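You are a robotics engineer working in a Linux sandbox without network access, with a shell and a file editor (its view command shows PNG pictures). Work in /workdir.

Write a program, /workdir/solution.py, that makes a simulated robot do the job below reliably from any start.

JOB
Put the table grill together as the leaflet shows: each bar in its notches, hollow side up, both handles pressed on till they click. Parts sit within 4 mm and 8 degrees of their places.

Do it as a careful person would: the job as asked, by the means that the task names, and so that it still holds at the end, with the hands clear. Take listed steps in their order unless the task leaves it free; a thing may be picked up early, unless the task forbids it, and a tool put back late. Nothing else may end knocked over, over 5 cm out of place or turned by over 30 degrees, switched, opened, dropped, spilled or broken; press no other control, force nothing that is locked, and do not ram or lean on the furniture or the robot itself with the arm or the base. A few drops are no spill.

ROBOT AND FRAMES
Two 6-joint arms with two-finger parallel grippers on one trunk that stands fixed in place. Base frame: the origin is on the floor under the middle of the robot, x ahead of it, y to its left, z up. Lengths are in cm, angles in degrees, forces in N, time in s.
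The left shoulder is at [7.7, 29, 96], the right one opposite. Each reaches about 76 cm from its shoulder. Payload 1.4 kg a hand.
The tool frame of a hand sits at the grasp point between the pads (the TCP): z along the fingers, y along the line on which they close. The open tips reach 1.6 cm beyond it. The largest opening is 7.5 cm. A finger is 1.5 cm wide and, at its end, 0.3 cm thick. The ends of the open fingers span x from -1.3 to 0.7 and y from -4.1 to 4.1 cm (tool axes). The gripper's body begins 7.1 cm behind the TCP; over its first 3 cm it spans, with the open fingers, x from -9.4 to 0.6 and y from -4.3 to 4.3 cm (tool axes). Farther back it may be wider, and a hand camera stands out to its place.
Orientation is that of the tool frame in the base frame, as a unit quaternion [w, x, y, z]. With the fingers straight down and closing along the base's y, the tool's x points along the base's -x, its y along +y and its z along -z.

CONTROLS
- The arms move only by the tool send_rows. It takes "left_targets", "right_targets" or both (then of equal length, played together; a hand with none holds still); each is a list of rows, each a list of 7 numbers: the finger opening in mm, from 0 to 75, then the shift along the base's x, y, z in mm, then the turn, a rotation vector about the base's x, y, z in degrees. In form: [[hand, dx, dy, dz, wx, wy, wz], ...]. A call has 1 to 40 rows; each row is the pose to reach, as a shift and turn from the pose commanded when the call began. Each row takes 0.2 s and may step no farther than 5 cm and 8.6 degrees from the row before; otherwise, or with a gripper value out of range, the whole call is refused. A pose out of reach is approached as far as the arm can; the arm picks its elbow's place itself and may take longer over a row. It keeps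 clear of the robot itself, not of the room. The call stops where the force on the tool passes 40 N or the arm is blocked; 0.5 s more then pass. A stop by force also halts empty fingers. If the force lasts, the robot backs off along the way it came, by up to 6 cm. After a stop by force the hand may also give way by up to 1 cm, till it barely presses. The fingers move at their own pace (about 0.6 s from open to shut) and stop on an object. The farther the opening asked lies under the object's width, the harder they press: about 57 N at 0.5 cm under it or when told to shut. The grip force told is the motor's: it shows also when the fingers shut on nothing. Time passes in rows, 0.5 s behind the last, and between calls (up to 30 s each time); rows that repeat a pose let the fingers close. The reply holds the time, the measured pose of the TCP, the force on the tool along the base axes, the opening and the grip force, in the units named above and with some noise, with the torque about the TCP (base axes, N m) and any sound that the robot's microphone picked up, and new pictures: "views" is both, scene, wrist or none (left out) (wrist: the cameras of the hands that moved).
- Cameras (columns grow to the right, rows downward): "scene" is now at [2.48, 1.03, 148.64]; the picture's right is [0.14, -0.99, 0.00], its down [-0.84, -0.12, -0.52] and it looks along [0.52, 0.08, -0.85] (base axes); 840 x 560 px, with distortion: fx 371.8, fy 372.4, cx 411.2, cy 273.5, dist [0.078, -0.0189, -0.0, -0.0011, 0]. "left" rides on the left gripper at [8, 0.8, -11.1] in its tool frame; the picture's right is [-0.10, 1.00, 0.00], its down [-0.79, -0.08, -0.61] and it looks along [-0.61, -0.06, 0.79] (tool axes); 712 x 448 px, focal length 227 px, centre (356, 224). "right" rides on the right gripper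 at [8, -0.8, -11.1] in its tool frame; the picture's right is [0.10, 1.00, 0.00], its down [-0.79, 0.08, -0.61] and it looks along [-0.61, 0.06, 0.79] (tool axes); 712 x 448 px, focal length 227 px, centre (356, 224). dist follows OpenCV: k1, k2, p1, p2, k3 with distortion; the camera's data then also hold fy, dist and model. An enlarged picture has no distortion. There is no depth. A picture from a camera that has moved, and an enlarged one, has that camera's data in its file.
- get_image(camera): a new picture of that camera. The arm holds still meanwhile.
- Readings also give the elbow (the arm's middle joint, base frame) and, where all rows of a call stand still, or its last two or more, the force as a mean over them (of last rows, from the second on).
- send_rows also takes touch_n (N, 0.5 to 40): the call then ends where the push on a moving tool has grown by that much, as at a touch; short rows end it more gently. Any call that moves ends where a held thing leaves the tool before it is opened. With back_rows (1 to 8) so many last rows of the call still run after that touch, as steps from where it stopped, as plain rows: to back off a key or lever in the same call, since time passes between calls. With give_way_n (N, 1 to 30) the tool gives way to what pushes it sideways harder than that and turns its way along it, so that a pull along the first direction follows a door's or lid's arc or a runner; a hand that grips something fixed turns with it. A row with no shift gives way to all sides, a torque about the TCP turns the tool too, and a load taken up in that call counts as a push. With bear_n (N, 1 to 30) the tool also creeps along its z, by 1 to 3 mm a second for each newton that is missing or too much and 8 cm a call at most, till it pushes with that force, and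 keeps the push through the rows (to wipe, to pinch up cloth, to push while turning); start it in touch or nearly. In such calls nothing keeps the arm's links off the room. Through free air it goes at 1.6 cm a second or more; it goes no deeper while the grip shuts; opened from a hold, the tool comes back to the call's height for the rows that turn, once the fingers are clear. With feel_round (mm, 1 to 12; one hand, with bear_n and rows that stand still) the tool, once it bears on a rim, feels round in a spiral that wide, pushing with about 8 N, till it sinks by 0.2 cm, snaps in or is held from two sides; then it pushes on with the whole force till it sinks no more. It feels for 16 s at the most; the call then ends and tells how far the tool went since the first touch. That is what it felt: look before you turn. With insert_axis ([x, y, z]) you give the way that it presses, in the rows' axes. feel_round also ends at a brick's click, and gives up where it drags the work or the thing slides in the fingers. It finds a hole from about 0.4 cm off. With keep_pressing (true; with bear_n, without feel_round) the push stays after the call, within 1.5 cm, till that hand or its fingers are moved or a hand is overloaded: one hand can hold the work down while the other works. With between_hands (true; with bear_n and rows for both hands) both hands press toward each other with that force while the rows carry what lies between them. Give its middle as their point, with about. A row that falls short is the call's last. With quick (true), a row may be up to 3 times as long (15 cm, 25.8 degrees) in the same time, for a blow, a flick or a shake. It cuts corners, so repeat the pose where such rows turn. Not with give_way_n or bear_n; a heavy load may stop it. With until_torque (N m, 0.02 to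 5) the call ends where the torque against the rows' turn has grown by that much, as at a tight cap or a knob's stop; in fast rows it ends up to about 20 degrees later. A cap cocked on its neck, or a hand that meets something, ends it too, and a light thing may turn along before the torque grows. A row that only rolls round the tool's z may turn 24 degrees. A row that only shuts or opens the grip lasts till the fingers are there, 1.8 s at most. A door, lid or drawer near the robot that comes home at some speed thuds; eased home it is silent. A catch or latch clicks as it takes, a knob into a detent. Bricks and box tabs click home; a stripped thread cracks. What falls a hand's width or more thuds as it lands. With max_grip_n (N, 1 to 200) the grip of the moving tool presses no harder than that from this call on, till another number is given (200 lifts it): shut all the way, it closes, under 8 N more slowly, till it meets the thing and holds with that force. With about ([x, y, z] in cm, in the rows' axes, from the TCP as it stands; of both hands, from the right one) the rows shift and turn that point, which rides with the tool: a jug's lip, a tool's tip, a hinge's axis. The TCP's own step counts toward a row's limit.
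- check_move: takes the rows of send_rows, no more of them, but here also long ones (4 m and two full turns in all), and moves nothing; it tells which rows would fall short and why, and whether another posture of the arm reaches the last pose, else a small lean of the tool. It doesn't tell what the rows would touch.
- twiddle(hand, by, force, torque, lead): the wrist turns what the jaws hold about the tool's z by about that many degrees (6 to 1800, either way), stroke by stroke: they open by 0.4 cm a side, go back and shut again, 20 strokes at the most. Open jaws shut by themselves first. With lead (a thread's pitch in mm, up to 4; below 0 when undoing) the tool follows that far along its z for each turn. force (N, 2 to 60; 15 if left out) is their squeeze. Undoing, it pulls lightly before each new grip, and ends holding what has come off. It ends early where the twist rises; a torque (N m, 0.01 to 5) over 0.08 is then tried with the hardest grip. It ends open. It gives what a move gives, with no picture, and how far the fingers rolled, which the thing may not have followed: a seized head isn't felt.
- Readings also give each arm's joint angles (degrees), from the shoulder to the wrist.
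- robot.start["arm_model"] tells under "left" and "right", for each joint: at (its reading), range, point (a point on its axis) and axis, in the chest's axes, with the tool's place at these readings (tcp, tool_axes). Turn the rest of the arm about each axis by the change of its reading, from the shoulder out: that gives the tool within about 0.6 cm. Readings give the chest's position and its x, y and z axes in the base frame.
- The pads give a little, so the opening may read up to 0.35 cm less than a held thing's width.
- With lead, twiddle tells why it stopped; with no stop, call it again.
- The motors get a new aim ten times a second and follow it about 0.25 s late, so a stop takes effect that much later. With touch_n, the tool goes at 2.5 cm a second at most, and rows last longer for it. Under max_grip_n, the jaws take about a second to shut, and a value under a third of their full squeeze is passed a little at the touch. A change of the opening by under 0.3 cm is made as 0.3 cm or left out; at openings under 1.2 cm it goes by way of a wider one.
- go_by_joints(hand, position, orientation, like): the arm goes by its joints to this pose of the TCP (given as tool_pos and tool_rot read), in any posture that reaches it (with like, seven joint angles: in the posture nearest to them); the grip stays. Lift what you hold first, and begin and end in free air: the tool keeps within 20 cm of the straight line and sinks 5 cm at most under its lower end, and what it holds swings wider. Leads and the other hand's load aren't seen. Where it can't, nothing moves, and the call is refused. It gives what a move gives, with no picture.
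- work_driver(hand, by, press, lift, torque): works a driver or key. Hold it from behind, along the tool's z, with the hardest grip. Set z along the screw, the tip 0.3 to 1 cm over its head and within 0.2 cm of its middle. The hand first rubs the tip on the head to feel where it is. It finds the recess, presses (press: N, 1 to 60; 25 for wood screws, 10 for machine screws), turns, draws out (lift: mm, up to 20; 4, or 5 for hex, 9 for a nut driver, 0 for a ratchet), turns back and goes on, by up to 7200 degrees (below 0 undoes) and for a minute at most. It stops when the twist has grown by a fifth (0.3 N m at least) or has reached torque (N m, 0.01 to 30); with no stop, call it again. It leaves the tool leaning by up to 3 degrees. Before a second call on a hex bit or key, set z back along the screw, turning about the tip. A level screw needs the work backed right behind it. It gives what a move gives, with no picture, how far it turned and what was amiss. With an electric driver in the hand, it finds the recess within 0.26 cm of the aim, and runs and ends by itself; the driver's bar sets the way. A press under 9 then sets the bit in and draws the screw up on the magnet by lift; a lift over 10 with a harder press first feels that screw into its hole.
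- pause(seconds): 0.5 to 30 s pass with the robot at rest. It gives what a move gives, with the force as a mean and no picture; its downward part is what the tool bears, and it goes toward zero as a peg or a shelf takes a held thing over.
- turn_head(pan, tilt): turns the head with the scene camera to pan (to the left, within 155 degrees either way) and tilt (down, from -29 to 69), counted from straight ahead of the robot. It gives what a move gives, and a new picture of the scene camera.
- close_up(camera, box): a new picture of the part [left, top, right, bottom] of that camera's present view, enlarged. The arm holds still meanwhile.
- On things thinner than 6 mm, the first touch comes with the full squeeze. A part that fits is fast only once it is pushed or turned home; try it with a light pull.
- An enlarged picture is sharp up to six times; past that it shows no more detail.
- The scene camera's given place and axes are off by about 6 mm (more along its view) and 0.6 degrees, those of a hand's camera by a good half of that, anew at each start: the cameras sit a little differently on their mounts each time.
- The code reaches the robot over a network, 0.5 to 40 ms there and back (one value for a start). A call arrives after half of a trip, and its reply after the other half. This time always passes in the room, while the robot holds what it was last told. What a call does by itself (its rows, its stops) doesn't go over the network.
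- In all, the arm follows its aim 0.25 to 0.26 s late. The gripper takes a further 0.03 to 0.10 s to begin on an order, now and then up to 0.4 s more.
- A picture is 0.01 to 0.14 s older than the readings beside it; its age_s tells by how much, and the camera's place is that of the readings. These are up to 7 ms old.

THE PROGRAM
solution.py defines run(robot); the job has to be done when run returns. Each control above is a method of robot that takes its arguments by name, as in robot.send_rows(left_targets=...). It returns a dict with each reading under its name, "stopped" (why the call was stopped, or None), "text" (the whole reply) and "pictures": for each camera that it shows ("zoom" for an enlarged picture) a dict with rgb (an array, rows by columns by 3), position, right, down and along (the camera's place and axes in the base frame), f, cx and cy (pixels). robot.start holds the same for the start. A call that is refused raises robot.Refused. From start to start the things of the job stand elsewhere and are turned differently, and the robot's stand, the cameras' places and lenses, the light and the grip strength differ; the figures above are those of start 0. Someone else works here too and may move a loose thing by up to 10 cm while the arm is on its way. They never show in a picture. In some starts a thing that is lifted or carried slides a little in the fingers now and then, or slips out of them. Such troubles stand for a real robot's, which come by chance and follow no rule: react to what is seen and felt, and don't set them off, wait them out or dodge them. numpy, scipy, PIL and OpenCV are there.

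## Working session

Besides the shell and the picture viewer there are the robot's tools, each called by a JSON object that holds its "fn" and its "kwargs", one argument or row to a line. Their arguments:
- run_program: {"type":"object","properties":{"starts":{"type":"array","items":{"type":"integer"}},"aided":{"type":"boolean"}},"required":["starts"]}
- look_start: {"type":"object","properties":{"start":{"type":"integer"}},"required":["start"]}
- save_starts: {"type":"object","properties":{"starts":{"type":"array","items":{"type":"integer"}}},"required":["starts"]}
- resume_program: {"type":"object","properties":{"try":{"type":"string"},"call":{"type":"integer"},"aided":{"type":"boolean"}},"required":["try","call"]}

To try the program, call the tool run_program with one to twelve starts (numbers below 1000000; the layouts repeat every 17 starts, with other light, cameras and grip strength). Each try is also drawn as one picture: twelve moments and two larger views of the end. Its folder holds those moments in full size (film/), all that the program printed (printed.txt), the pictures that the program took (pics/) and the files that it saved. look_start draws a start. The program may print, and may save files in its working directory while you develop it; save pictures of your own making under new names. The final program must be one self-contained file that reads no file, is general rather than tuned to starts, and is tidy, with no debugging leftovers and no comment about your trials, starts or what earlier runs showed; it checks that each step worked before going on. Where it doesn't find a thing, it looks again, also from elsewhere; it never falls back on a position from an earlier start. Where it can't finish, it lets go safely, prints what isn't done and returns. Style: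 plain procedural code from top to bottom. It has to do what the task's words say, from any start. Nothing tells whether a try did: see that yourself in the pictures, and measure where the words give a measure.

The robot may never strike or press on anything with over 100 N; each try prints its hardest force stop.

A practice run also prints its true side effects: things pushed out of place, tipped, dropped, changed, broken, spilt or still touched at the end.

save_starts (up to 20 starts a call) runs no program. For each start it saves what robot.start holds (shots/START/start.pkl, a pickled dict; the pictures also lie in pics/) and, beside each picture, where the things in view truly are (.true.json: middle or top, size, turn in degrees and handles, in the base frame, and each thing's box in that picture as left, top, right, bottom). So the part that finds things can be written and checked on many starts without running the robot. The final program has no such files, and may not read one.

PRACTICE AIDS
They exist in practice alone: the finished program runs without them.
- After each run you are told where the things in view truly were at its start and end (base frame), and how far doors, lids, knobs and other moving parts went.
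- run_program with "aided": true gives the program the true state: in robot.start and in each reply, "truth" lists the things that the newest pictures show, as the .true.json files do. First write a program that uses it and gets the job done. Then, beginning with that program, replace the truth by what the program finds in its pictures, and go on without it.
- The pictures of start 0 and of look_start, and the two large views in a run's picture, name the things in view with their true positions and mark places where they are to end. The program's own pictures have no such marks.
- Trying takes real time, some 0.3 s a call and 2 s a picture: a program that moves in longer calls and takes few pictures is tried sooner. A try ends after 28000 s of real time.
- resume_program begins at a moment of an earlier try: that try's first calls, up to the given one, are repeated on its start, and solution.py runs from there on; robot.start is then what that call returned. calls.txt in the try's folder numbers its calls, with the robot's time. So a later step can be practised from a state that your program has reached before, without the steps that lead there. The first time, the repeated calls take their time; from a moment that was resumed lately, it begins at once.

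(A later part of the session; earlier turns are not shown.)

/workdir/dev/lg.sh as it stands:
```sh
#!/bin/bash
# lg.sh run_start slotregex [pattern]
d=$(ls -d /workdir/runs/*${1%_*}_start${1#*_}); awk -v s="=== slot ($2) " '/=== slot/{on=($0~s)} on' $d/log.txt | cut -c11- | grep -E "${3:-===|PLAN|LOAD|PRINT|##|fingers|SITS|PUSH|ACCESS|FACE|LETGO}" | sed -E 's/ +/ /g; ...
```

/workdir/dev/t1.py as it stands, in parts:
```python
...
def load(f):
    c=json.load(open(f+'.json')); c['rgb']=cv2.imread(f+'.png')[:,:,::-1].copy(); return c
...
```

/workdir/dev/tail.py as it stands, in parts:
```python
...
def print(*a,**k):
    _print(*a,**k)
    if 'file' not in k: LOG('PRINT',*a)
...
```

```bash
cd /workdir; dev/lg.sh 014_6 '0' '===|PLAN|LOAD|PUSH|PRINT|##|table|travel|locate|LETGO' | head -32 | cut -c1-130; echo; dev/lg.sh 014_6 '1' '===|ACC|PLAN|PRINT|##|table|travel|glide' | sed -n '/call 136/,/call 162/p' | cut -c1-130;  dev/lg.sh 014_2 '1' . | sed -n '/call 74/,/call 83/p' | head -8| cut -c1-130; ls runs/014_start6/film
```

```text
=== slot 0 pan call 5
PLAN pan 1.3 left (63.3 28.1 76.1 y-1 t44 l0) (60.4 0.2 80.1 y-3 t44 l0) 
 travel (44.0 12.1 96.0 y-10 t15 l0) [0.06 -0.13 0.15 -0.1 -0.16 -0.24] q [25. 29. 72. 65. 94. 15.]
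 locate [-0.33 0.1 -0.15 -1.04 0.6 0.79] err [-0.15 -0.02 0.16 0.02 -1. 0.92 -0.17 0.31 -0.09]
 travel (61.3 28.1 81.1 y-1 t44 l0) [0.26 0.01 0.49 -0.04 -0.97 0.17] q [3. 45. 90. 1. 92. 0.]
 locate [-0.4 0.39 -0.03 -0.03 0.13 0.57] err [-0.59 0.34 0.4 -0.45 -0.94 1.03 -0.52 0.26 0.25]
PRINT the pan is no longer where it was
 travel (19.7 60.7 101.4 y66 t15 l-1) [-0.01 -0.02 -0.09 -0.2 -0.13 0.3 ] q [-65. 10. 85. 70. 90. -0.]
table gri(61,0,-3) cup(61,-28,4) han(43,-13,-127) han(42,14,-11) gut(36,2,1) pan(65,23,-1) bar(48,-20,174) bar(43,-37,146) bar(47,
=== slot 0 pan call 16
PLAN pan 2.6 left (64.4 22.6 76.1 y-1 t46 l0) (60.4 0.2 80.1 y-3 t46 l0) 
 travel (62.4 22.6 81.1 y-1 t46 l0) [0.29 -0.05 0.5 -0.13 -0.65 0.03] q [10. 48. 86. 1. 97. 5.]
 locate [0.45 -0.23 -0.09 0.15 0.51 -0.95] err [-0.86 0.21 0.31 0.21 -1.74 0.11 0.06 -0.09 0.15]
 locate [0.09 0.42 0.04 -0.05 -0.22 0.49] err [-1.05 0.23 0.26 0.04 -1.53 0.34 0.03 0.1 0.13]
 locate [-0.08 -0.28 0.13 0.08 -0.1 -0.3 ] err [-0.93 0.13 0.25 0.04 -1.59 0.14 -0.06 -0.05 0.16]
 LOAD 27 est [2.98 22.45 3.72] est-true [0.1 0.04 0.02] yaw 3/3 tilt 0/0 slid 0.1 0
 ## 28 stopped in row 20 (left hand): the arm was blocked; the commanded pose is now the measured one
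 travel (64.3 22.6 78.6 y0 t46 l0) [-0. 0.18 0.02 0.65 0.3 0.14] q [9. 54. 82. -1. 97. 6.]
 PUSH 1 [64.83 22.39 74.68] [-0.08 -0.07 -0.05] 
 LETGO pan [64.76 22.32 74.63]
PRINT the left arm stopped in row 20 (left hand): the arm was blocked; the commanded pose is now the measured one
 travel (20.0 60.2 101.5 y66 t15 l-2) [-0.07 0.73 -0.12 0.19 0.31 -0.03] q [-65. 9. 86. 70. 90. 1.]
table gri(60,-9,2) han(43,-13,-127) han(41,14,170) cup(61,-28,-1) pan(65,23,-1) gut(36,2,1) bar(46,25,1) bar(46,20,0) bar(43,-37,1
=== slot 0 pan call 41
PLAN pan 3.0 left (64.3 22.7 76.0 y-1 t40 l0) (53.8 -3.2 86.6 y-8 t40 l0) stopover
 travel (62.3 22.8 81.0 y-1 t40 l0) [0.29 -0.09 0.55 -0.49 -1.13 0.31] q [9. 50. 78. 13. 96. 5.]
 locate [-0.11 -0.04 -0.18 0.03 -0.04 -0.14] err [-0.92 0.18 0.35 -0.16 -1.65 0.02 -0.17 -0.07 0.05]
 locate [0.15 0.5 0.05 -0.12 0.02 0.54] err [-1.21 0.08 0.36 -0.04 -1.57 0.29 -0.04 0.13 0.03]
 locate [-0.12 -0.49 0.13 0.11 -0.27 -0.53] err [-0.97 0. 0.34 -0.23 -1.64 -0.04 -0.23 -0.12 0.03]
 LOAD 51 est [5.06 31.13 3.17] est-true [0.02 0.07 0.07] yaw -3/-3 tilt 1/1 slid 0.1 1
 travel (53.6 -3.2 89.1 y-8 t39 l1) [-0.03 -0.05 0.31 -0.24 0.04 -0.17] q [40. 52. 56. 38. 112. 24.]
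 PUSH 1 [54.25 -3.35 85.05] [-0.01 -0.03 -0.02] 

=== slot 1 grate call 136
PLAN grate inf
ACCESS 4.2 ['(72.8 -31.4 75.4 y-1 t47 l0)', '(65.2 -31.2 75.5 y-1 t30 l0)'] []
 travel (70.8 -31.4 80.4 y-1 t47 l0) [0.02 0. 0.4 0.16 -0.15 -0.25] q [-2. 62. 61. 7. 89. 0.]
 glide [1.97 -0.07 -3.28] left [-0.16 -0.04 0.01] want [0. 8.71 -9.11 -0.56 0.3 0.84] short [0. -0.17 0.04 0.57 0.2 0.14]
 glide [-0.11 -0.04 -0.96] left [-0.07 -0.34 -0.32] want [0.15 1.47 -1.22 0.57 0.69 -0.08] short [-0.41 0.4 -0.2 0.07 -0.41 0.03]
 ## 142 stopped in row 7 (right hand): the force on the tool passed its limit at 40 N (the readings are from after the stop); the 
PRINT the right arm stopped in row 7 (right hand): the force on the tool passed its limit at 40 N (the readings are from after the
 travel (21.3 -59.2 101.0 y-64 t12 l0) [-0. -0.09 0.1 -0.34 -0.18 0.08] q [-65. 10. 85. 70. 90. 0.]
table gri(61,-9,2) han(42,14,-11) han(43,-13,-127) cup(43,-3,1) gut(36,2,1) bar(46,20,0) bar(43,-37,146) bar(46,25,1) bar(47,-24,0
=== slot 1 grate call 148
PLAN grate inf
ACCESS 4.1 ['(72.8 -31.4 75.4 y-1 t47 l0)', '(65.3 -31.3 75.5 y-1 t29 l0)'] []
 travel (70.8 -31.4 80.4 y-1 t47 l0) [0.26 -0.01 0.12 -0. -0.34 -0.02] q [-2. 61. 62. 7. 90. 1.]
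 glide [2.15 0.06 -3.95] left [-0.28 0.04 -0.27] want [0. 10. -10.15 -0.6 -0.34 0.07] short [0. 0.04 0.09 0.64 -0.15 -0.13]
 glide [-0.21 0.04 -1.23] left [-0.09 -0.19 -0.29] want [0.06 1.74 -1.36 0.81 0.05 -0.22] short [-0.18 0.54 -0.77 0.81 -0.07 -0.11
 glide [-0. 0. 3.] left [-0.5 0.01 -0.76] want [0. -3.47 0. 2.9 0. 0. ] short [0. 0.58 0.16 0.62 0.01 0. ]
 travel (21.3 -59.3 101.0 y-64 t12 l0) [0.09 -0.17 0.08 -0.4 -0.16 -0.03] q [-65. 10. 85. 70. 90. -0.]
table gri(61,-9,2) han(43,-13,-127) han(42,14,-11) cup(43,-3,-3) gut(36,2,1) bar(46,25,1) bar(46,20,0) bar(43,-37,146) bar(47,-24,
=== slot 1 grate call 162
=== slot 1 grate call 74
PLAN grate inf
ACCESS 3.8 ['(72.1 -26.6 75.4 y3 t47 l0)', '(60.6 -27.2 75.6 y3 t26 l0)'] []
 travel (70.1 -26.7 80.4 y3 t47 l0) [-0.08 -0. 0.19 0.07 -0.2 0.04] q [3. 64. 58. 12. 89. -2.]
 v077 fit grill 13 0.37 1587 [-0.52 -0.72 0.39 0.22 1.3 -0.78]
PRINT the right hand camera does not show what it should
 travel (20.0 -60.7 101.6 y-67 t16 l-1) [-0.02 -0.04 -0.09 0.27 0.11 0.09] q [-65. 10. 85. 70. 90. 0.]
 v083 fit grill 2 0.79 1585 [-0.14 0.07 -0.03 0.39 -0.3 -0.02]
00_0s.png
01_48s.png
02_98s.png
03_156s.png
04_246s.png
05_362s.png
06_470s.png
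07_574s.png
08_668s.png
09_776s.png
10_904s.png
11_1008s.png
```

```bash
cd /workdir; dev/lg.sh 014_6 '11' 'PLAN|LOAD|PUSH|PRINT' ; python - <<'E'
import pickle
p,f,T=pickle.load(open('/workdir/runs/014_start2/f262.pkl','rb'))
for t in T: print({k:v for k,v in t.items() if k not in('box',)})
print([(x['bodies'][0][0],[a for a,b in x['screens']]) for x in f])
E
for s in 1 2 6 9; do dev/lg.sh 014_$s '10|11' 'PLAN|PUSH|##' | cut -c1-90; done
```

```text
PLAN handle 0.5 left (41.4 13.6 76.0 y-11 t-10 l0) (59.7 5.7 83.4 y-58 t78 l0) 
 LOAD 488 est [-18.61 23.01 3.54] est-true [-0.16 -0.16 -0.26] yaw 12/2 tilt 89/89 slid 0.1 2
 LOAD 492 est [-0.22 15.02 12.86] est-true [0. 0.09 0.06] yaw 30/24 tilt 1/1 slid 0.0 0
 LOAD 494 est [-0.2 13.77 12.21] est-true [-0.03 0.04 0.01] yaw 30/25 tilt 1/0 slid 0.0 0
 PUSH 1.5 [60.2 5.14 85.46] [-0.02 -0.03 0.04] 
 LOAD 501 est [0.55 14.87 12.88] est-true [-0.01 0.07 -0.02] yaw 31/26 tilt 2/2 slid 0.0 0
 PUSH 1.5 [60.2 5.01 85.69] [0.02 -0.02 0.07] 
 LOAD 507 est [-0.05 13.78 12.32] est-true [0.02 0.05 0.02] yaw 30/25 tilt 1/0 slid 0.0 0
 PUSH 1.5 [60.25 5.05 85.69] [-0.03 -0.02 0.01] 
 PUSH 1 [41.24 13.76 75.52] [-0. -0. 0.] 
PRINT the handle does not go down into its place
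PLAN handle 0.5 left (41.5 14.9 76.0 y-8 t-10 l0) (59.8 5.7 83.4 y-58 t78 l0) 
 LOAD 535 est [-18.63 25.11 4.18] est-true [-0.63 0.36 0.28] yaw 9/-8 tilt 88/89 slid 0.2 1
 LOAD 539 est [0.31 14.32 12.02] est-true [-0.04 0.1 0.02] yaw 29/-4 tilt 1/1 slid 0.0 0
 LOAD 542 est [0.05 14.16 12.12] est-true [0.01 0.04 0.02] yaw 28/-6 tilt 1/1 slid 0.0 0
 PUSH 1.5 [60.05 5.17 84.24] [0.01 -0. 0.02] 
 PUSH 17 [60.07 5.17 84.26] [0.18 0.21 -0.41] 
 PUSH 23 [60.24 5.38 83.85] [-0.05 0.08 -0.34] clicked
{'name': 'table grill', 'centre': [63.4, 4.5, 79.2], 'size': [32.0, 20.7, 10.5], 'yaw': -91.0, 'tilt': 0, 'foot_top_z': [74.0, 84.5]}
{'name': 'ash pan', 'centre': [65.7, 4.4, 79.0], 'size': [17.4, 11.5, 2.2], 'yaw': -91.0, 'tilt': 0, 'foot_top_z': [77.9, 80.1]}
{'name': 'coal grate', 'centre': [66.1, 4.6, 81.5], 'size': [20.8, 14.2, 2.3], 'yaw': 90.0, 'tilt': 0, 'foot_top_z': [80.4, 82.7]}
{'name': 'grease cup', 'centre': [55.5, 4.5, 78.8], 'size': [4.0, 3.9, 3.5], 'yaw': -84.0, 'tilt': 0, 'foot_top_z': [77.0, 80.5]}
{'name': 'grease gutter', 'centre': [56.3, 4.9, 82.0], 'size': [21.0, 2.4, 1.6], 'yaw': -91.0, 'tilt': 0, 'foot_top_z': [81.2, 82.8]}
{'name': 'grill bar', 'centre': [44.9, 24.9, 75.0], 'size': [2.0, 19.0, 2.1], 'yaw': -96.0, 'tilt': 0, 'foot_top_z': [74.0, 76.1]}
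{'name': 'grill bar', 'centre': [46.5, 29.5, 75.0], 'size': [2.0, 19.0, 2.1], 'yaw': -90.0, 'tilt': 0, 'foot_top_z': [74.0, 76.1]}
{'name': 'grill bar', 'centre': [49.5, 42.1, 75.0], 'size': [2.0, 19.0, 2.1], 'yaw': -25.0, 'tilt': 0, 'foot_top_z': [74.0, 76.1]}
{'name': 'grill bar', 'centre': [46.3, -14.6, 75.0], 'size': [2.0, 19.0, 2.1], 'yaw': -90.0, 'tilt': 0, 'foot_top_z': [74.0, 76.1]}
{'name': 'grill bar', 'centre': [66.4, -1.5, 86.2], 'size': [2.0, 19.0, 2.1], 'yaw': -92.0, 'tilt': 1, 'foot_top_z': [85.0, 87.3]}
{'name': 'grill bar', 'centre': [65.9, -4.5, 84.1], 'size': [2.0, 19.0, 2.1], 'yaw': -91.0, 'tilt': 0, 'foot_top_z': [83.1, 85.2]}
{'name': 'wooden handle', 'centre': [38.6, 35.1, 75.5], 'size': [3.0, 3.0, 4.6], 'yaw': -180.0, 'tilt': 88, 'foot_top_z': [73.9, 77.0]}
{'name': 'wooden handle', 'centre': [45.6, 2.9, 75.5], 'size': [3.0, 3.0, 4.6], 'yaw': -57.0, 'tilt': 88, 'foot_top_z': [73.9, 77.0]}
{'name': 'leaflet', 'centre': [86.6, 29.0, 87.3], 'size': [42.0, 19.3, 26.5], 'yaw': -92.0, 'tilt': 0, 'foot_top_z': [74.0, 100.5]}
[('grill', ['x', 'bar']), ('bar', ['x', 'grill', 'pan', 'grate', 'cup', 'gutter', 'bar'])]
PLAN handle 2.5 left (39.9 14.3 76.0 y-60 t30 l0) (39.9 -5.7 76.1 y-60 t30 l0) stopover
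 PUSH 1 [39.97 -5.97 75.64] [-0.02 -0.02 0. ] 
PLAN handle 0.3 right (39.9 -5.3 76.0 y-61 t-15 l0) (58.6 -4.2 83.4 y62 t74 l0) 
 PUSH 1.5 [58.86 -3.71 84.11] [0.01 -0.01 -0. ] 
 PUSH 17 [58.87 -3.72 84.1 ] [0.09 -0.19 -0.25] 
 ## 465 None heard: snap
 PUSH 23 [58.95 -3.92 83.86] [-0.08 -0.15 -0.48] clicked
PLAN handle 0.4 left (37.7 22.1 76.0 y93 t-15 l0) (57.5 25.4 83.4 y-48 t74 l0) 
 ## 485 stopped in row 7 (left hand): the held thing left the tool; the commanded pose is 
PLAN handle 0.4 left (36.4 21.4 78.4 y96 t-15 l0) (57.4 25.3 83.4 y-48 t74 l0) 
PLAN handle 0.4 left (36.8 21.5 78.3 y95 t-14 l0) (57.6 25.5 83.4 y-48 t73 l0) 
PLAN handle 0.4 left (36.6 21.4 78.3 y96 t-13 l0) (57.5 25.4 83.4 y-48 t74 l0) 
PLAN handle 0.4 left (36.5 21.3 78.3 y94 t-13 l0) (57.4 25.3 83.4 y-48 t74 l0) 
PLAN handle 0.4 left (36.8 21.5 78.2 y95 t-13 l-1) (57.6 25.5 83.4 y-48 t74 l0) 
PLAN handle 0.4 left (36.8 21.4 78.2 y95 t-12 l-1) (57.5 25.4 83.4 y-48 t73 l0) 
PLAN handle 2.6 left (46.5 2.7 76.0 y-58 t30 l0) (40.1 -6.3 76.1 y-60 t30 l0) stopover
 PUSH 1 [39.82 -5.91 75.61] [-0. 0. 0.] 
PLAN handle 0.4 right (39.6 -6.3 76.0 y121 t-15 l0) (65.8 -10.4 83.4 y48 t73 l0) 
 PUSH 1.5 [66.18 -9.96 84.45] [0.01 0. 0.02] 
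 PUSH 17 [66.19 -9.96 84.48] [0.05 -0.27 -0.58] 
 ## 581 None heard: snap
 PUSH 23 [66.25 -10.23 83.89] [0.06 -0.14 -0.33] clicked
PLAN handle 0.4 left (39.4 35.4 76.0 y0 t-10 l0) (66.6 19.1 83.4 y-52 t78 l0) 
 PUSH 1.5 [66.94 18.73 84.39] [0.01 0. 0. ] 
 PUSH 17 [66.95 18.73 84.39] [0.14 0.28 -0.46] 
 ## 613 None heard: snap
 PUSH 23 [67.08 19.01 83.93] [-0.07 0.07 -0.35] clicked
PLAN handle 1.1 right (42.7 -12.9 76.0 y52 t30 l0) (60.8 -24.0 83.4 y-108 t-59 l0) 
 PUSH 1.5 [60.84 -23.25 84.42] [0.07 -0.02 0. ] 
 PUSH 17 [60.92 -23.26 84.43] [0.01 -0.09 -0.46] 
 ## 467 None heard: snap
 PUSH 23 [60.93 -23.35 83.96] [0.03 -0.06 -0.34] clicked
PLAN handle 0.5 left (41.4 13.6 76.0 y-11 t-10 l0) (59.7 5.7 83.4 y-58 t78 l0) 
 PUSH 1.5 [60.2 5.14 85.46] [-0.02 -0.03 0.04] 
 PUSH 1.5 [60.2 5.01 85.69] [0.02 -0.02 0.07] 
 PUSH 1.5 [60.25 5.05 85.69] [-0.03 -0.02 0.01] 
 PUSH 1 [41.24 13.76 75.52] [-0. -0. 0.] 
PLAN handle 0.5 left (41.5 14.9 76.0 y-8 t-10 l0) (59.8 5.7 83.4 y-58 t78 l0) 
 PUSH 1.5 [60.05 5.17 84.24] [0.01 -0. 0.02] 
 PUSH 17 [60.07 5.17 84.26] [0.18 0.21 -0.41] 
 ## 547 None heard: snap
 PUSH 23 [60.24 5.38 83.85] [-0.05 0.08 -0.34] clicked
PLAN handle 2.5 left (39.3 11.4 76.0 y23 t30 l0) (39.9 -8.7 76.1 y-60 t30 l0) stopover
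 PUSH 1 [39.92 -9.09 76.15] [0. -0. 0.] 
PLAN handle 0.3 right (39.9 -8.9 76.0 y-58 t-15 l0) (57.7 -11.0 83.4 y60 t74 l0) 
 PUSH 1.5 [58.02 -10.52 84.46] [0.02 0. 0.03] 
 PUSH 17 [58.04 -10.51 84.5 ] [0.17 -0.28 -0.53] 
 ## 472 None heard: snap
 PUSH 23 [58.21 -10.8 83.96] [0.01 -0.05 -0.3 ] clicked
PLAN handle 2.5 left (42.0 19.0 76.0 y7 t30 l0) (33.9 23.7 76.1 y60 t30 l0) stopover
 PUSH 1 [33.68 24.15 75.46] [-0. 0. 0.] 
PLAN handle 0.3 left (32.8 24.2 76.0 y70 t-15 l0) (57.7 18.6 83.4 y-50 t73 l0) 
 PUSH 1.5 [58.09 18.23 84.21] [-0. -0. 0.] 
 PUSH 17 [58.08 18.23 84.21] [0.05 0.26 -0.34] 
 ## 528 None heard: snap
 PUSH 23 [58.13 18.49 83.87] [0. 0.13 -0.33] clicked
```

```bash
cd /workdir; cat mk.sh; wc -l src/*.py dev/tail.py; cat src/p1.py src/p2.py
```

```text
#!/bin/bash
# usage: mk.sh [extra python lines]
cd /workdir; for f in src/p?.py; do cat $f; echo; echo; done | cat -s > /tmp/a.py; python - <<'P'
import glob
open('/workdir/solution.py','w').write('\n\n\n'.join(open(f).read().strip('\n') for f in sorted(glob.glob('/workdir/src/p?.py')))+'\n')
P
if [ "$1" != final ]; then cat dev/tail.py >> solution.py; echo -e "$1" >> solution.py; fi
python -m py_compile solution.py && wc -l solution.py
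  207 src/p1.py
  152 src/p2.py
  168 src/p3.py
  291 src/p4.py
  196 src/p5.py
  298 src/p6.py
  106 dev/tail.py
 1418 total
"""Assembles the table grill: ash pan, coal grate, grease cup, gutter, six bars, two handles.

The head camera finds the parts. The hand cameras match edge models of them to
guide each grasp and each placing. Lengths are in cm, angles in degrees, and a
pose is a 4 x 4 matrix in the base frame.
"""
import functools
import itertools

import cv2
import numpy as np
from numpy.linalg import inv, norm
from scipy.spatial import ConvexHull
from scipy.spatial.transform import Rotation

TABLE = 74.0
RANDOM = np.random.default_rng(0)


class Trouble(Exception):
    """A step did not go as planned."""


# ---------------------------------------------------------------- poses

def pose(place=(0, 0, 0), turn=(0, 0, 0)):
    matrix = np.eye(4)
    matrix[:3, :3] = Rotation.from_rotvec(np.radians(turn)).as_matrix()
    matrix[:3, 3] = place
    return matrix


def flat(x, y, z, yaw=0.0):
    return pose((x, y, z), (0, 0, yaw))


def yaw_of(matrix):
    return np.degrees(np.arctan2(matrix[1, 0], matrix[0, 0]))


def moved(matrix, step):
    """The pose shifted by step[:3] and turned about its own origin by step[3:]."""
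    result = pose(turn=step[3:] if len(step) > 3 else (0, 0, 0)) @ matrix
    result[:3, 3] = matrix[:3, 3] + step[:3]
    return result


def step_between(start, end):
    turn = Rotation.from_matrix(end[:3, :3] @ start[:3, :3].T).as_rotvec()
    return np.r_[end[:3, 3] - start[:3, 3], np.degrees(turn)]


def apply(matrix, points):
    return points @ matrix[:3, :3].T + matrix[:3, 3]


# ---------------------------------------------------------------- shapes, as lists of convex solids

def box(xs, ys, zs):
    return np.array(list(itertools.product(xs, ys, zs)), float)


def prism(xs, outline):
    return np.array([(x, y, z) for x in xs for y, z in outline], float)


def rod(x, y, profile, sides=24):
    angles = np.arange(sides) * 2 * np.pi / sides
    return np.array([(x + r * np.cos(a), y + r * np.sin(a), z) for r, z in profile for a in angles])


def ring(x, y, radii, zs, sides=24, arc=(0, 360)):
    """Pieces of a round wall; each overlaps the next, so that the outside counts as smooth."""
    angles = np.radians(arc[0] + np.arange(sides + 2) * (arc[1] - arc[0]) / sides)
    return [np.array([(x + r * np.cos(a), y + r * np.sin(a), z)
                      for r, count in zip(radii, (2, 3)) for z in zs for a in angles[i:i + count]])
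            for i in range(sides)]


def tray(half_x, half_y, height, wall, corner):
    x, y = half_x - corner, half_y - corner
    solids = [box((-x, x), (-half_y, half_y), (0, .2)), box((-half_x, half_x), (-y, y), (0, .2))]
    for k in (1, -1):
        solids += [box((k * (half_x - wall), k * half_x), (-y, y), (0, height)),
                   box((-x, x), (k * (half_y - wall), k * half_y), (0, height))]
    for i, (cx, cy) in enumerate([(x, y), (-x, y), (-x, -y), (x, -y)]):
        solids += ring(cx, cy, (corner - wall, corner), (0, height), 4, (90 * i, 90 * i + 90))
    return solids


NOTCHES = (np.arange(6) - 2.5) * 3.6
RIM = 10.5


def grill_shape():
    """The origin is on the table under the middle of the body; the cup holder points to -x."""
    solids = [box((-7.9, 7.9), (-11.2, 11.2), (3.5, 4.0)), box((-12.8, -7.9), (-2.6, 2.6), (2.6, 3.0)),
              box((-7.95, -7.8), (3.4, 9.03), (4.5, 5.9))] + ring(-10.3, 0, (2.2, 2.38), (3.0, 3.7))
    for k in (1, -1):
        wall = (k * 7.52, k * 7.9)
        solids += [box((-7.9, 7.9), (k * 10.82, k * 11.2), (3.5, RIM)),
                   box(wall, (-11.2, 11.2), (3.5, 9.42)),
                   box((-7.52, 7.52), (k * 9.0, k * 10.82), (4.0, 6.25)),
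                   box((k * 6.05, k * 7.4), (-4.9, 4.9), (4.0, 4.7)),
                   box((-1.7, 1.7), (k * 11.2, k * 16), (7.0, 7.4)),
                   rod(0, k * 14.33, [(.4, 7.4), (.4, 9.2), (.25, 9.4)], 16),
                   box((-11.1, -7.9), (k * 9.02, k * 11.1), (6.8, 7.12)),
                   box((-11.1, -10.83), (k * 9.02, k * 11.1), (6.8, 7.94)),
                   box((-11.1, -7.9), (k * 10.78, k * 11.1), (6.8, 7.94))]
        solids += [prism(wall, [(y, 9.42), (y + 1.08, RIM), (y + 2.52, RIM), (y + 3.6, 9.42)])
                   for y in NOTCHES[:-1]]
        for j in (1, -1):
            solids += [prism(wall, [(j * 9, 9.42), (j * 10.08, RIM), (j * 11.2, RIM), (j * 11.2, 9.42)]),
                       rod(j * 6.2, k * 9.5, [(.8, 0), (.8, .4)], 16),
                       box((j * 5.6, j * 6.8), (k * 8.9, k * 10.1), (.4, 3.5))]
    return solids


def grate_shape():
    return ([box((k * 6.1, k * 7.1), (-10.4, 10.4), (0, .33)) for k in (1, -1)]
            + [box((-6.1, 6.1), (y - .4, y + .4), (0, .33)) for y in range(-10, 11, 2)]
            + [box((-.41, .41), (-2.38, 2.38), (.33, 2.3))])


def bar_shape():
    solids = []
    for k in (1, -1):
        solids += [prism((-9.5, 9.5), [(k * .79, 2.12), (k, 2.12), (k, 1.31), (k * .79, 1.4)]),
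                   prism((-9.5, 9.5), [(k, 1.31), (k * .79, 1.4), (0, .66), (0, .34)])]
        solids += [prism((j * 6.95, j * 7.26), [(0, 0), (k, 0), (k, 1.31), (0, .34)]) for j in (1, -1)]
    return solids


def finger_shapes(opening):
    """Both fingers in the tool frame."""
    tip = [(x, y, z) for x, z in ((.62, 1.42), (-.67, 1.59), (-1.15, .6)) for y in (0, .2)]
    middle = box((.62, -3.07), (0, .84), (-1.7,))
    root = box((.62, -5.6), (0, 2.48), (-5.4,))
    return [(solid + (0, opening / 2 + .06, 0)) * (1, k, 1)
            for k in (1, -1) for solid in (np.vstack([tip, middle]), np.vstack([middle, root]))]


def depth(shape, points):
    """How far each point lies outside the shape; negative inside."""
    planes = shape['planes']
    return np.maximum.reduceat(points @ planes[:, :3].T + planes[:, 3], shape['starts'], 1).min(1)


def make_shape(solids, spacing=.5):
    """Bounding planes of the solids, and short pieces of those edges that show from outside."""
    planes, starts, rows = [], [], []
    for corners in solids:
        hull = ConvexHull(corners)
        faces = hull.equations
        starts.append(len(planes))
        planes += list(faces[np.unique(faces.round(4), axis=0, return_index=True)[1]])
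        for face, (triangle, neighbours) in enumerate(zip(hull.simplices, hull.neighbors)):
            for k, other in enumerate(neighbours):
                if other > face and faces[face, :3] @ faces[other, :3] < .9999:
                    a, b = corners[np.delete(triangle, k)]
                    count = max(1, round(norm(b - a) / spacing))
                    rows += [np.r_[a + (b - a) * (i + .5) / count, (b - a) / count, faces[face, :3], faces[other, :3]]
                             for i in range(count)]
    rows = np.array(sorted(rows, key=lambda row: -row[6:9] @ row[9:]))
    rows = rows[np.unique(rows[:, :3].round(2), axis=0, return_index=True)[1]]
    shape = {'solids': solids, 'planes': np.array(planes), 'starts': np.array(starts)}
    points, along, normal, normal2 = np.split(rows, 4, axis=1)
    across = np.cross(along, normal) / norm(along, axis=1)[:, None]
    filled = sum(depth(shape, points + .03 * (np.cos(a) * normal + np.sin(a) * across)) < 1e-6
                 for a in (np.arange(24) + .5) * np.pi / 12)
    smooth = (normal * normal2).sum(1) > .9
    keep = np.where(smooth, filled <= 12, (abs(filled - 12) > 1) & (filled < 24))
    shape.update(points=points[keep], along=along[keep], normal=normal[keep], normal2=normal2[keep],
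                 smooth=smooth[keep], radius=norm(points, axis=1).max())
    return shape


# A handle has its origin at its middle and its bore towards -z; all others at their underside.
SHAPES = {
    'grill': make_shape(grill_shape()),
    'pan': make_shape(tray(5.75, 8.7, 1.8, .14, .65) + [box((-.27, .27), (-2.5, 2.5), (.2, 2.15))]),
    'grate': make_shape(grate_shape()),
    'cup': make_shape(ring(0, 0, (1.8, 1.97), (0, 3.5)) + [rod(0, 0, [(1.97, 0), (1.97, .2)])], .3),
    'gutter': make_shape(tray(1.2, 10.5, 1.6, .11, .3), .4),
    'bar': make_shape(bar_shape(), .4),
    'handle': make_shape([rod(0, 0, [(1.4, -2.3), (1.4, -.2)]), rod(0, 0, [(.5, -2.35), (.5, -2.2)], 12),
                          rod(0, 0, [(1.4, -.2), (1.49, 1.3), (1.3, 2.02), (.01, 2.3)])], .25),
}
COUNTS = {'grill': 1, 'pan': 1, 'grate': 1, 'cup': 1, 'gutter': 1, 'bar': 6, 'handle': 2}
WEIGHTS = {'pan': 2.1, 'grate': 5.0, 'cup': .4, 'gutter': .5, 'bar': 1.2, 'handle': .2}  # in N
ROUND = ('cup', 'handle')


def ends_of(kind):
    """The shape of a long part with only the edges at its two ends."""
    shape = SHAPES[kind]
    keep = abs(shape['points']).max(1) > shape['points'].max() - .15
    return {**shape, **{key: shape[key][keep] for key in ('points', 'along', 'normal', 'normal2', 'smooth')}}


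def resting(kind, x, y, yaw):
    """The pose of a part that lies on the table; a handle has its dome towards yaw."""
    if kind == 'handle':
        return flat(x, y, TABLE + 1.45, yaw) @ pose(turn=(0, 88.5, 0))
    return flat(x, y, TABLE, yaw)


# ---------------------------------------------------------------- matching edge models to pictures

def make_view(picture):
    """The camera's data, the log picture and maps of edge strength for eight directions."""
    camera = pose(picture['position'])
    axes = np.column_stack([picture['right'], picture['down'], picture['along']])
    camera[:3, :3] = Rotation.from_matrix(axes).as_matrix()
    image = cv2.GaussianBlur(np.log(np.float32(picture['rgb']) + 20), (0, 0), .8)
    noise = 3 * np.median(norm(image[::3, 1:] - image[::3, :-1], axis=2))
    return {'pose': camera, 'image': image, 'noise': noise, 'f': picture['f'],
            'centre': np.array([picture['cx'], picture['cy']]) - .5,
            'size': np.array(image.shape[1::-1]), 'edges': {}}


def edge_maps(view, blur):
    if not view['edges']:
        dx, dy = (cv2.Sobel(view['image'], -1, k, 1 - k) / 8 for k in (1, 0))
        xx, yy, xy = (dx * dx).sum(2), (dy * dy).sum(2), (dx * dy).sum(2)
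        angle = np.arctan2(2 * xy, xx - yy)
        strength = (xx + yy) / (xx + yy + view['noise'] ** 2 + .03 ** 2)
        view['edges'][0] = [strength * np.exp(4 * np.cos(angle - np.float32(k * np.pi / 4)) - 4)
                            for k in range(8)]
    if blur not in view['edges']:
        view['edges'][blur] = np.sqrt([cv2.GaussianBlur(m, (0, 0), blur) for m in view['edges'][0]])
    return view['edges'][blur]


def project(view, points):
    local = apply(inv(view['pose']), points)
    return view['centre'] + view['f'] * local[..., :2] / np.maximum(local[..., 2:], .5)


def hidden(shape, place, eye, points):
    """Which points the shape at this place hides from the eye."""
    eye, points = apply(inv(place), eye), apply(inv(place), points)
    rays = points - eye
    nearest = np.clip(-(rays @ eye) / (rays * rays).sum(1), 0, 1)
    near = norm(eye + nearest[:, None] * rays, axis=1) < shape['radius']
    planes = shape['planes']
    slope = rays[near] @ planes[:, :3].T
    with np.errstate(all='ignore'):
        crossing = -(planes[:, :3] @ eye + planes[:, 3] + .03) / slope
    enter = np.maximum.reduceat(np.where(slope < 0, crossing, -np.inf), shape['starts'], 1)
    leave = np.minimum.reduceat(np.where(slope > 0, crossing, np.inf), shape['starts'], 1)
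    near[near] = (np.maximum(enter, 0) < np.minimum(leave, 1)).any(1)
    return near


def visible_edges(view, bodies, screens=(), outline_only=False):
    """Points, three pixels apart, and directions of the edges seen on bodies, given as (shape, pose)."""
    eye, found = view['pose'][:3, 3], []
    for shape, place in bodies:
        sight = apply(inv(place), eye) - shape['points']
        outline = ((sight * shape['normal']).sum(1) > 0) != ((sight * shape['normal2']).sum(1) > 0)
        keep = outline if outline_only else outline | ~shape['smooth']
        found.append(np.hstack([apply(place, shape['points'][keep]), shape['along'][keep] @ place[:3, :3].T]))
    edges = np.vstack(found)
    edges = edges[(edges[:, :3] - eye) @ view['pose'][:3, 2] > 2]
    ends = np.r_[0, np.cumsum(norm(project(view, edges[:, :3] + edges[:, 3:] / 2)
                                   - project(view, edges[:, :3] - edges[:, 3:] / 2), axis=1))]
    piece, part = np.divmod(np.interp(np.arange(0, ends[-1], 3), ends, np.arange(len(ends))), 1)
    edges = edges[piece.astype(int)]
    edges[:, :3] += (part[:, None] - .5) * edges[:, 3:]
    pixels = project(view, edges[:, :3])
    edges = edges[((pixels > 3) & (pixels < view['size'] - 4)).all(1)]
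    for shape, place in [*screens, *bodies]:
        edges = edges[~hidden(shape, place, eye, edges[:, :3])]
    return edges


def linearise(view, edges, frame):
    """Pixels and normals of edges given in a frame, and how the pixels follow a step of that frame."""
    points = apply(frame, edges[:, :3])
    pixels = project(view, points)
    tangent = project(view, points + .01 * edges[:, 3:] @ frame[:3, :3].T) - pixels
    normal = tangent[:, ::-1] * (1, -1) / (norm(tangent, axis=1)[:, None] + 1e-9)
    shift = np.stack([project(view, points + .01 * axis) - pixels for axis in np.eye(3)], 2) / .01
    spin = np.radians(np.cross((points - frame[:3, 3])[:, None], shift))
    return pixels, normal, np.concatenate([shift, spin], 2)


def edge_peaks(view, pixels, normal, reach):
    """Offsets and weights of the picture's edges along each normal."""
    offsets = np.arange(-reach - 1, reach + 1.01, .5)
    line = pixels[:, None] + offsets[:, None] * normal[:, None]
    profile = 0
    for side in (-1.5, 0, 1.5):
        at = np.float32(line + side * normal[:, None, ::-1] * (1, -1))
        profile += cv2.remap(view['image'], at, None, cv2.INTER_CUBIC, borderMode=cv2.BORDER_REPLICATE) / 3
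    slope = norm(profile[:, 2:] - profile[:, :-2], axis=2)
    before, middle, after = slope[:, :-2], slope[:, 1:-1], slope[:, 2:]
    peak = (middle > before) & (middle >= after) & (middle > view['noise'])
    offsets = offsets[2:-2] + .25 * (before - after) / np.minimum(before - 2 * middle + after, -1e-9)
    return np.where(peak, offsets, 0), np.where(peak, middle ** 2 / (middle ** 2 + .01), 0)


def search(view, edges, frame, spread):
    """A rough match by a narrowing random search; spread holds the likely error of each coordinate."""
    edges = edges[RANDOM.permutation(len(edges))[:250]]
    pixels, normal, slopes = linearise(view, edges, frame)
    direction = np.round(np.arctan2(normal[:, 1], normal[:, 0]) * 8 / np.pi).astype(int) % 8
    slopes = np.float32(slopes * spread).transpose(1, 2, 0)
    scale = np.sqrt((slopes ** 2).mean((0, 2)))
    tries = RANDOM.normal(size=(2500, 6)).astype(np.float32)
    for blur in (6, 6, 3, 3, 1.5, 1.5):
        u, v = (np.clip(pixels[:, k] + tries @ slopes[k] + .5, 0, view['size'][k] - 1).astype(int) for k in (0, 1))
        score = edge_maps(view, blur)[direction, v, u].mean(1) - .002 * (tries ** 2).sum(1)
        best = tries[np.argsort(-score)[:60]]
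        jitter = RANDOM.normal(size=(900, 6)) * np.minimum(.7 * blur / (scale + 1e-9), .5)
        tries = np.float32(np.vstack([best, np.repeat(best, 15, 0) + jitter]))
    return moved(frame, best[0] * spread)


def refine(view, edges, frame, prior, spread, widths):
    """Gauss-Newton match with soft choice among edges; gives the frame and the share that matched."""
    for width in widths:
        pixels, normal, slopes = linearise(view, edges, frame)
        slopes = (slopes * normal[:, :, None]).sum(1) * spread
        offsets, strengths = edge_peaks(view, pixels, normal, int(3 * width + 1))
        start, step = step_between(prior, frame) / spread, np.zeros(6)
        for _ in range(4):
            weights = strengths * np.exp(-.5 * ((offsets - (slopes @ step)[:, None]) / width) ** 2)
            total = weights.sum(1)
            wanted = (weights * offsets).sum(1) / (total + 1e-9)
            weighted = slopes.T * total / (total + .15)
            step = np.linalg.solve(weighted @ slopes + 2 * np.eye(6), weighted @ wanted - 2 * start)
        frame = moved(frame, step * spread)
    return frame, np.mean(total / (total + .15))


def fit(view, bodies, frame, spread, screens=(), rough=True, outline_only=False):
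    """Moves the bodies as one, with the frame, to where the picture shows them.

    Gives the frame's new pose and the share of the edges that matched."""
    spread, prior, score = np.array(spread, float) + 1e-4, frame, 0.0
    for stage in range(0 if rough else 1, 3):
        change = frame @ inv(prior)
        edges = visible_edges(view, [(shape, change @ place) for shape, place in bodies], screens, outline_only)
        if len(edges) < 20:
            return prior, 0.0
        edges = np.hstack([apply(inv(frame), edges[:, :3]), edges[:, 3:] @ frame[:3, :3]])
        if stage == 0:
            frame = search(view, edges, frame, spread)
        else:
            frame, score = refine(view, edges, frame, prior, spread, (2.5, 1.8) if stage == 1 else (1.2, .9, .8))
    return frame, score


def fit_part(view, kind, place, spread, screens=(), rough=True):
    return fit(view, [(SHAPES[kind], place)], place, spread, screens, rough)
```

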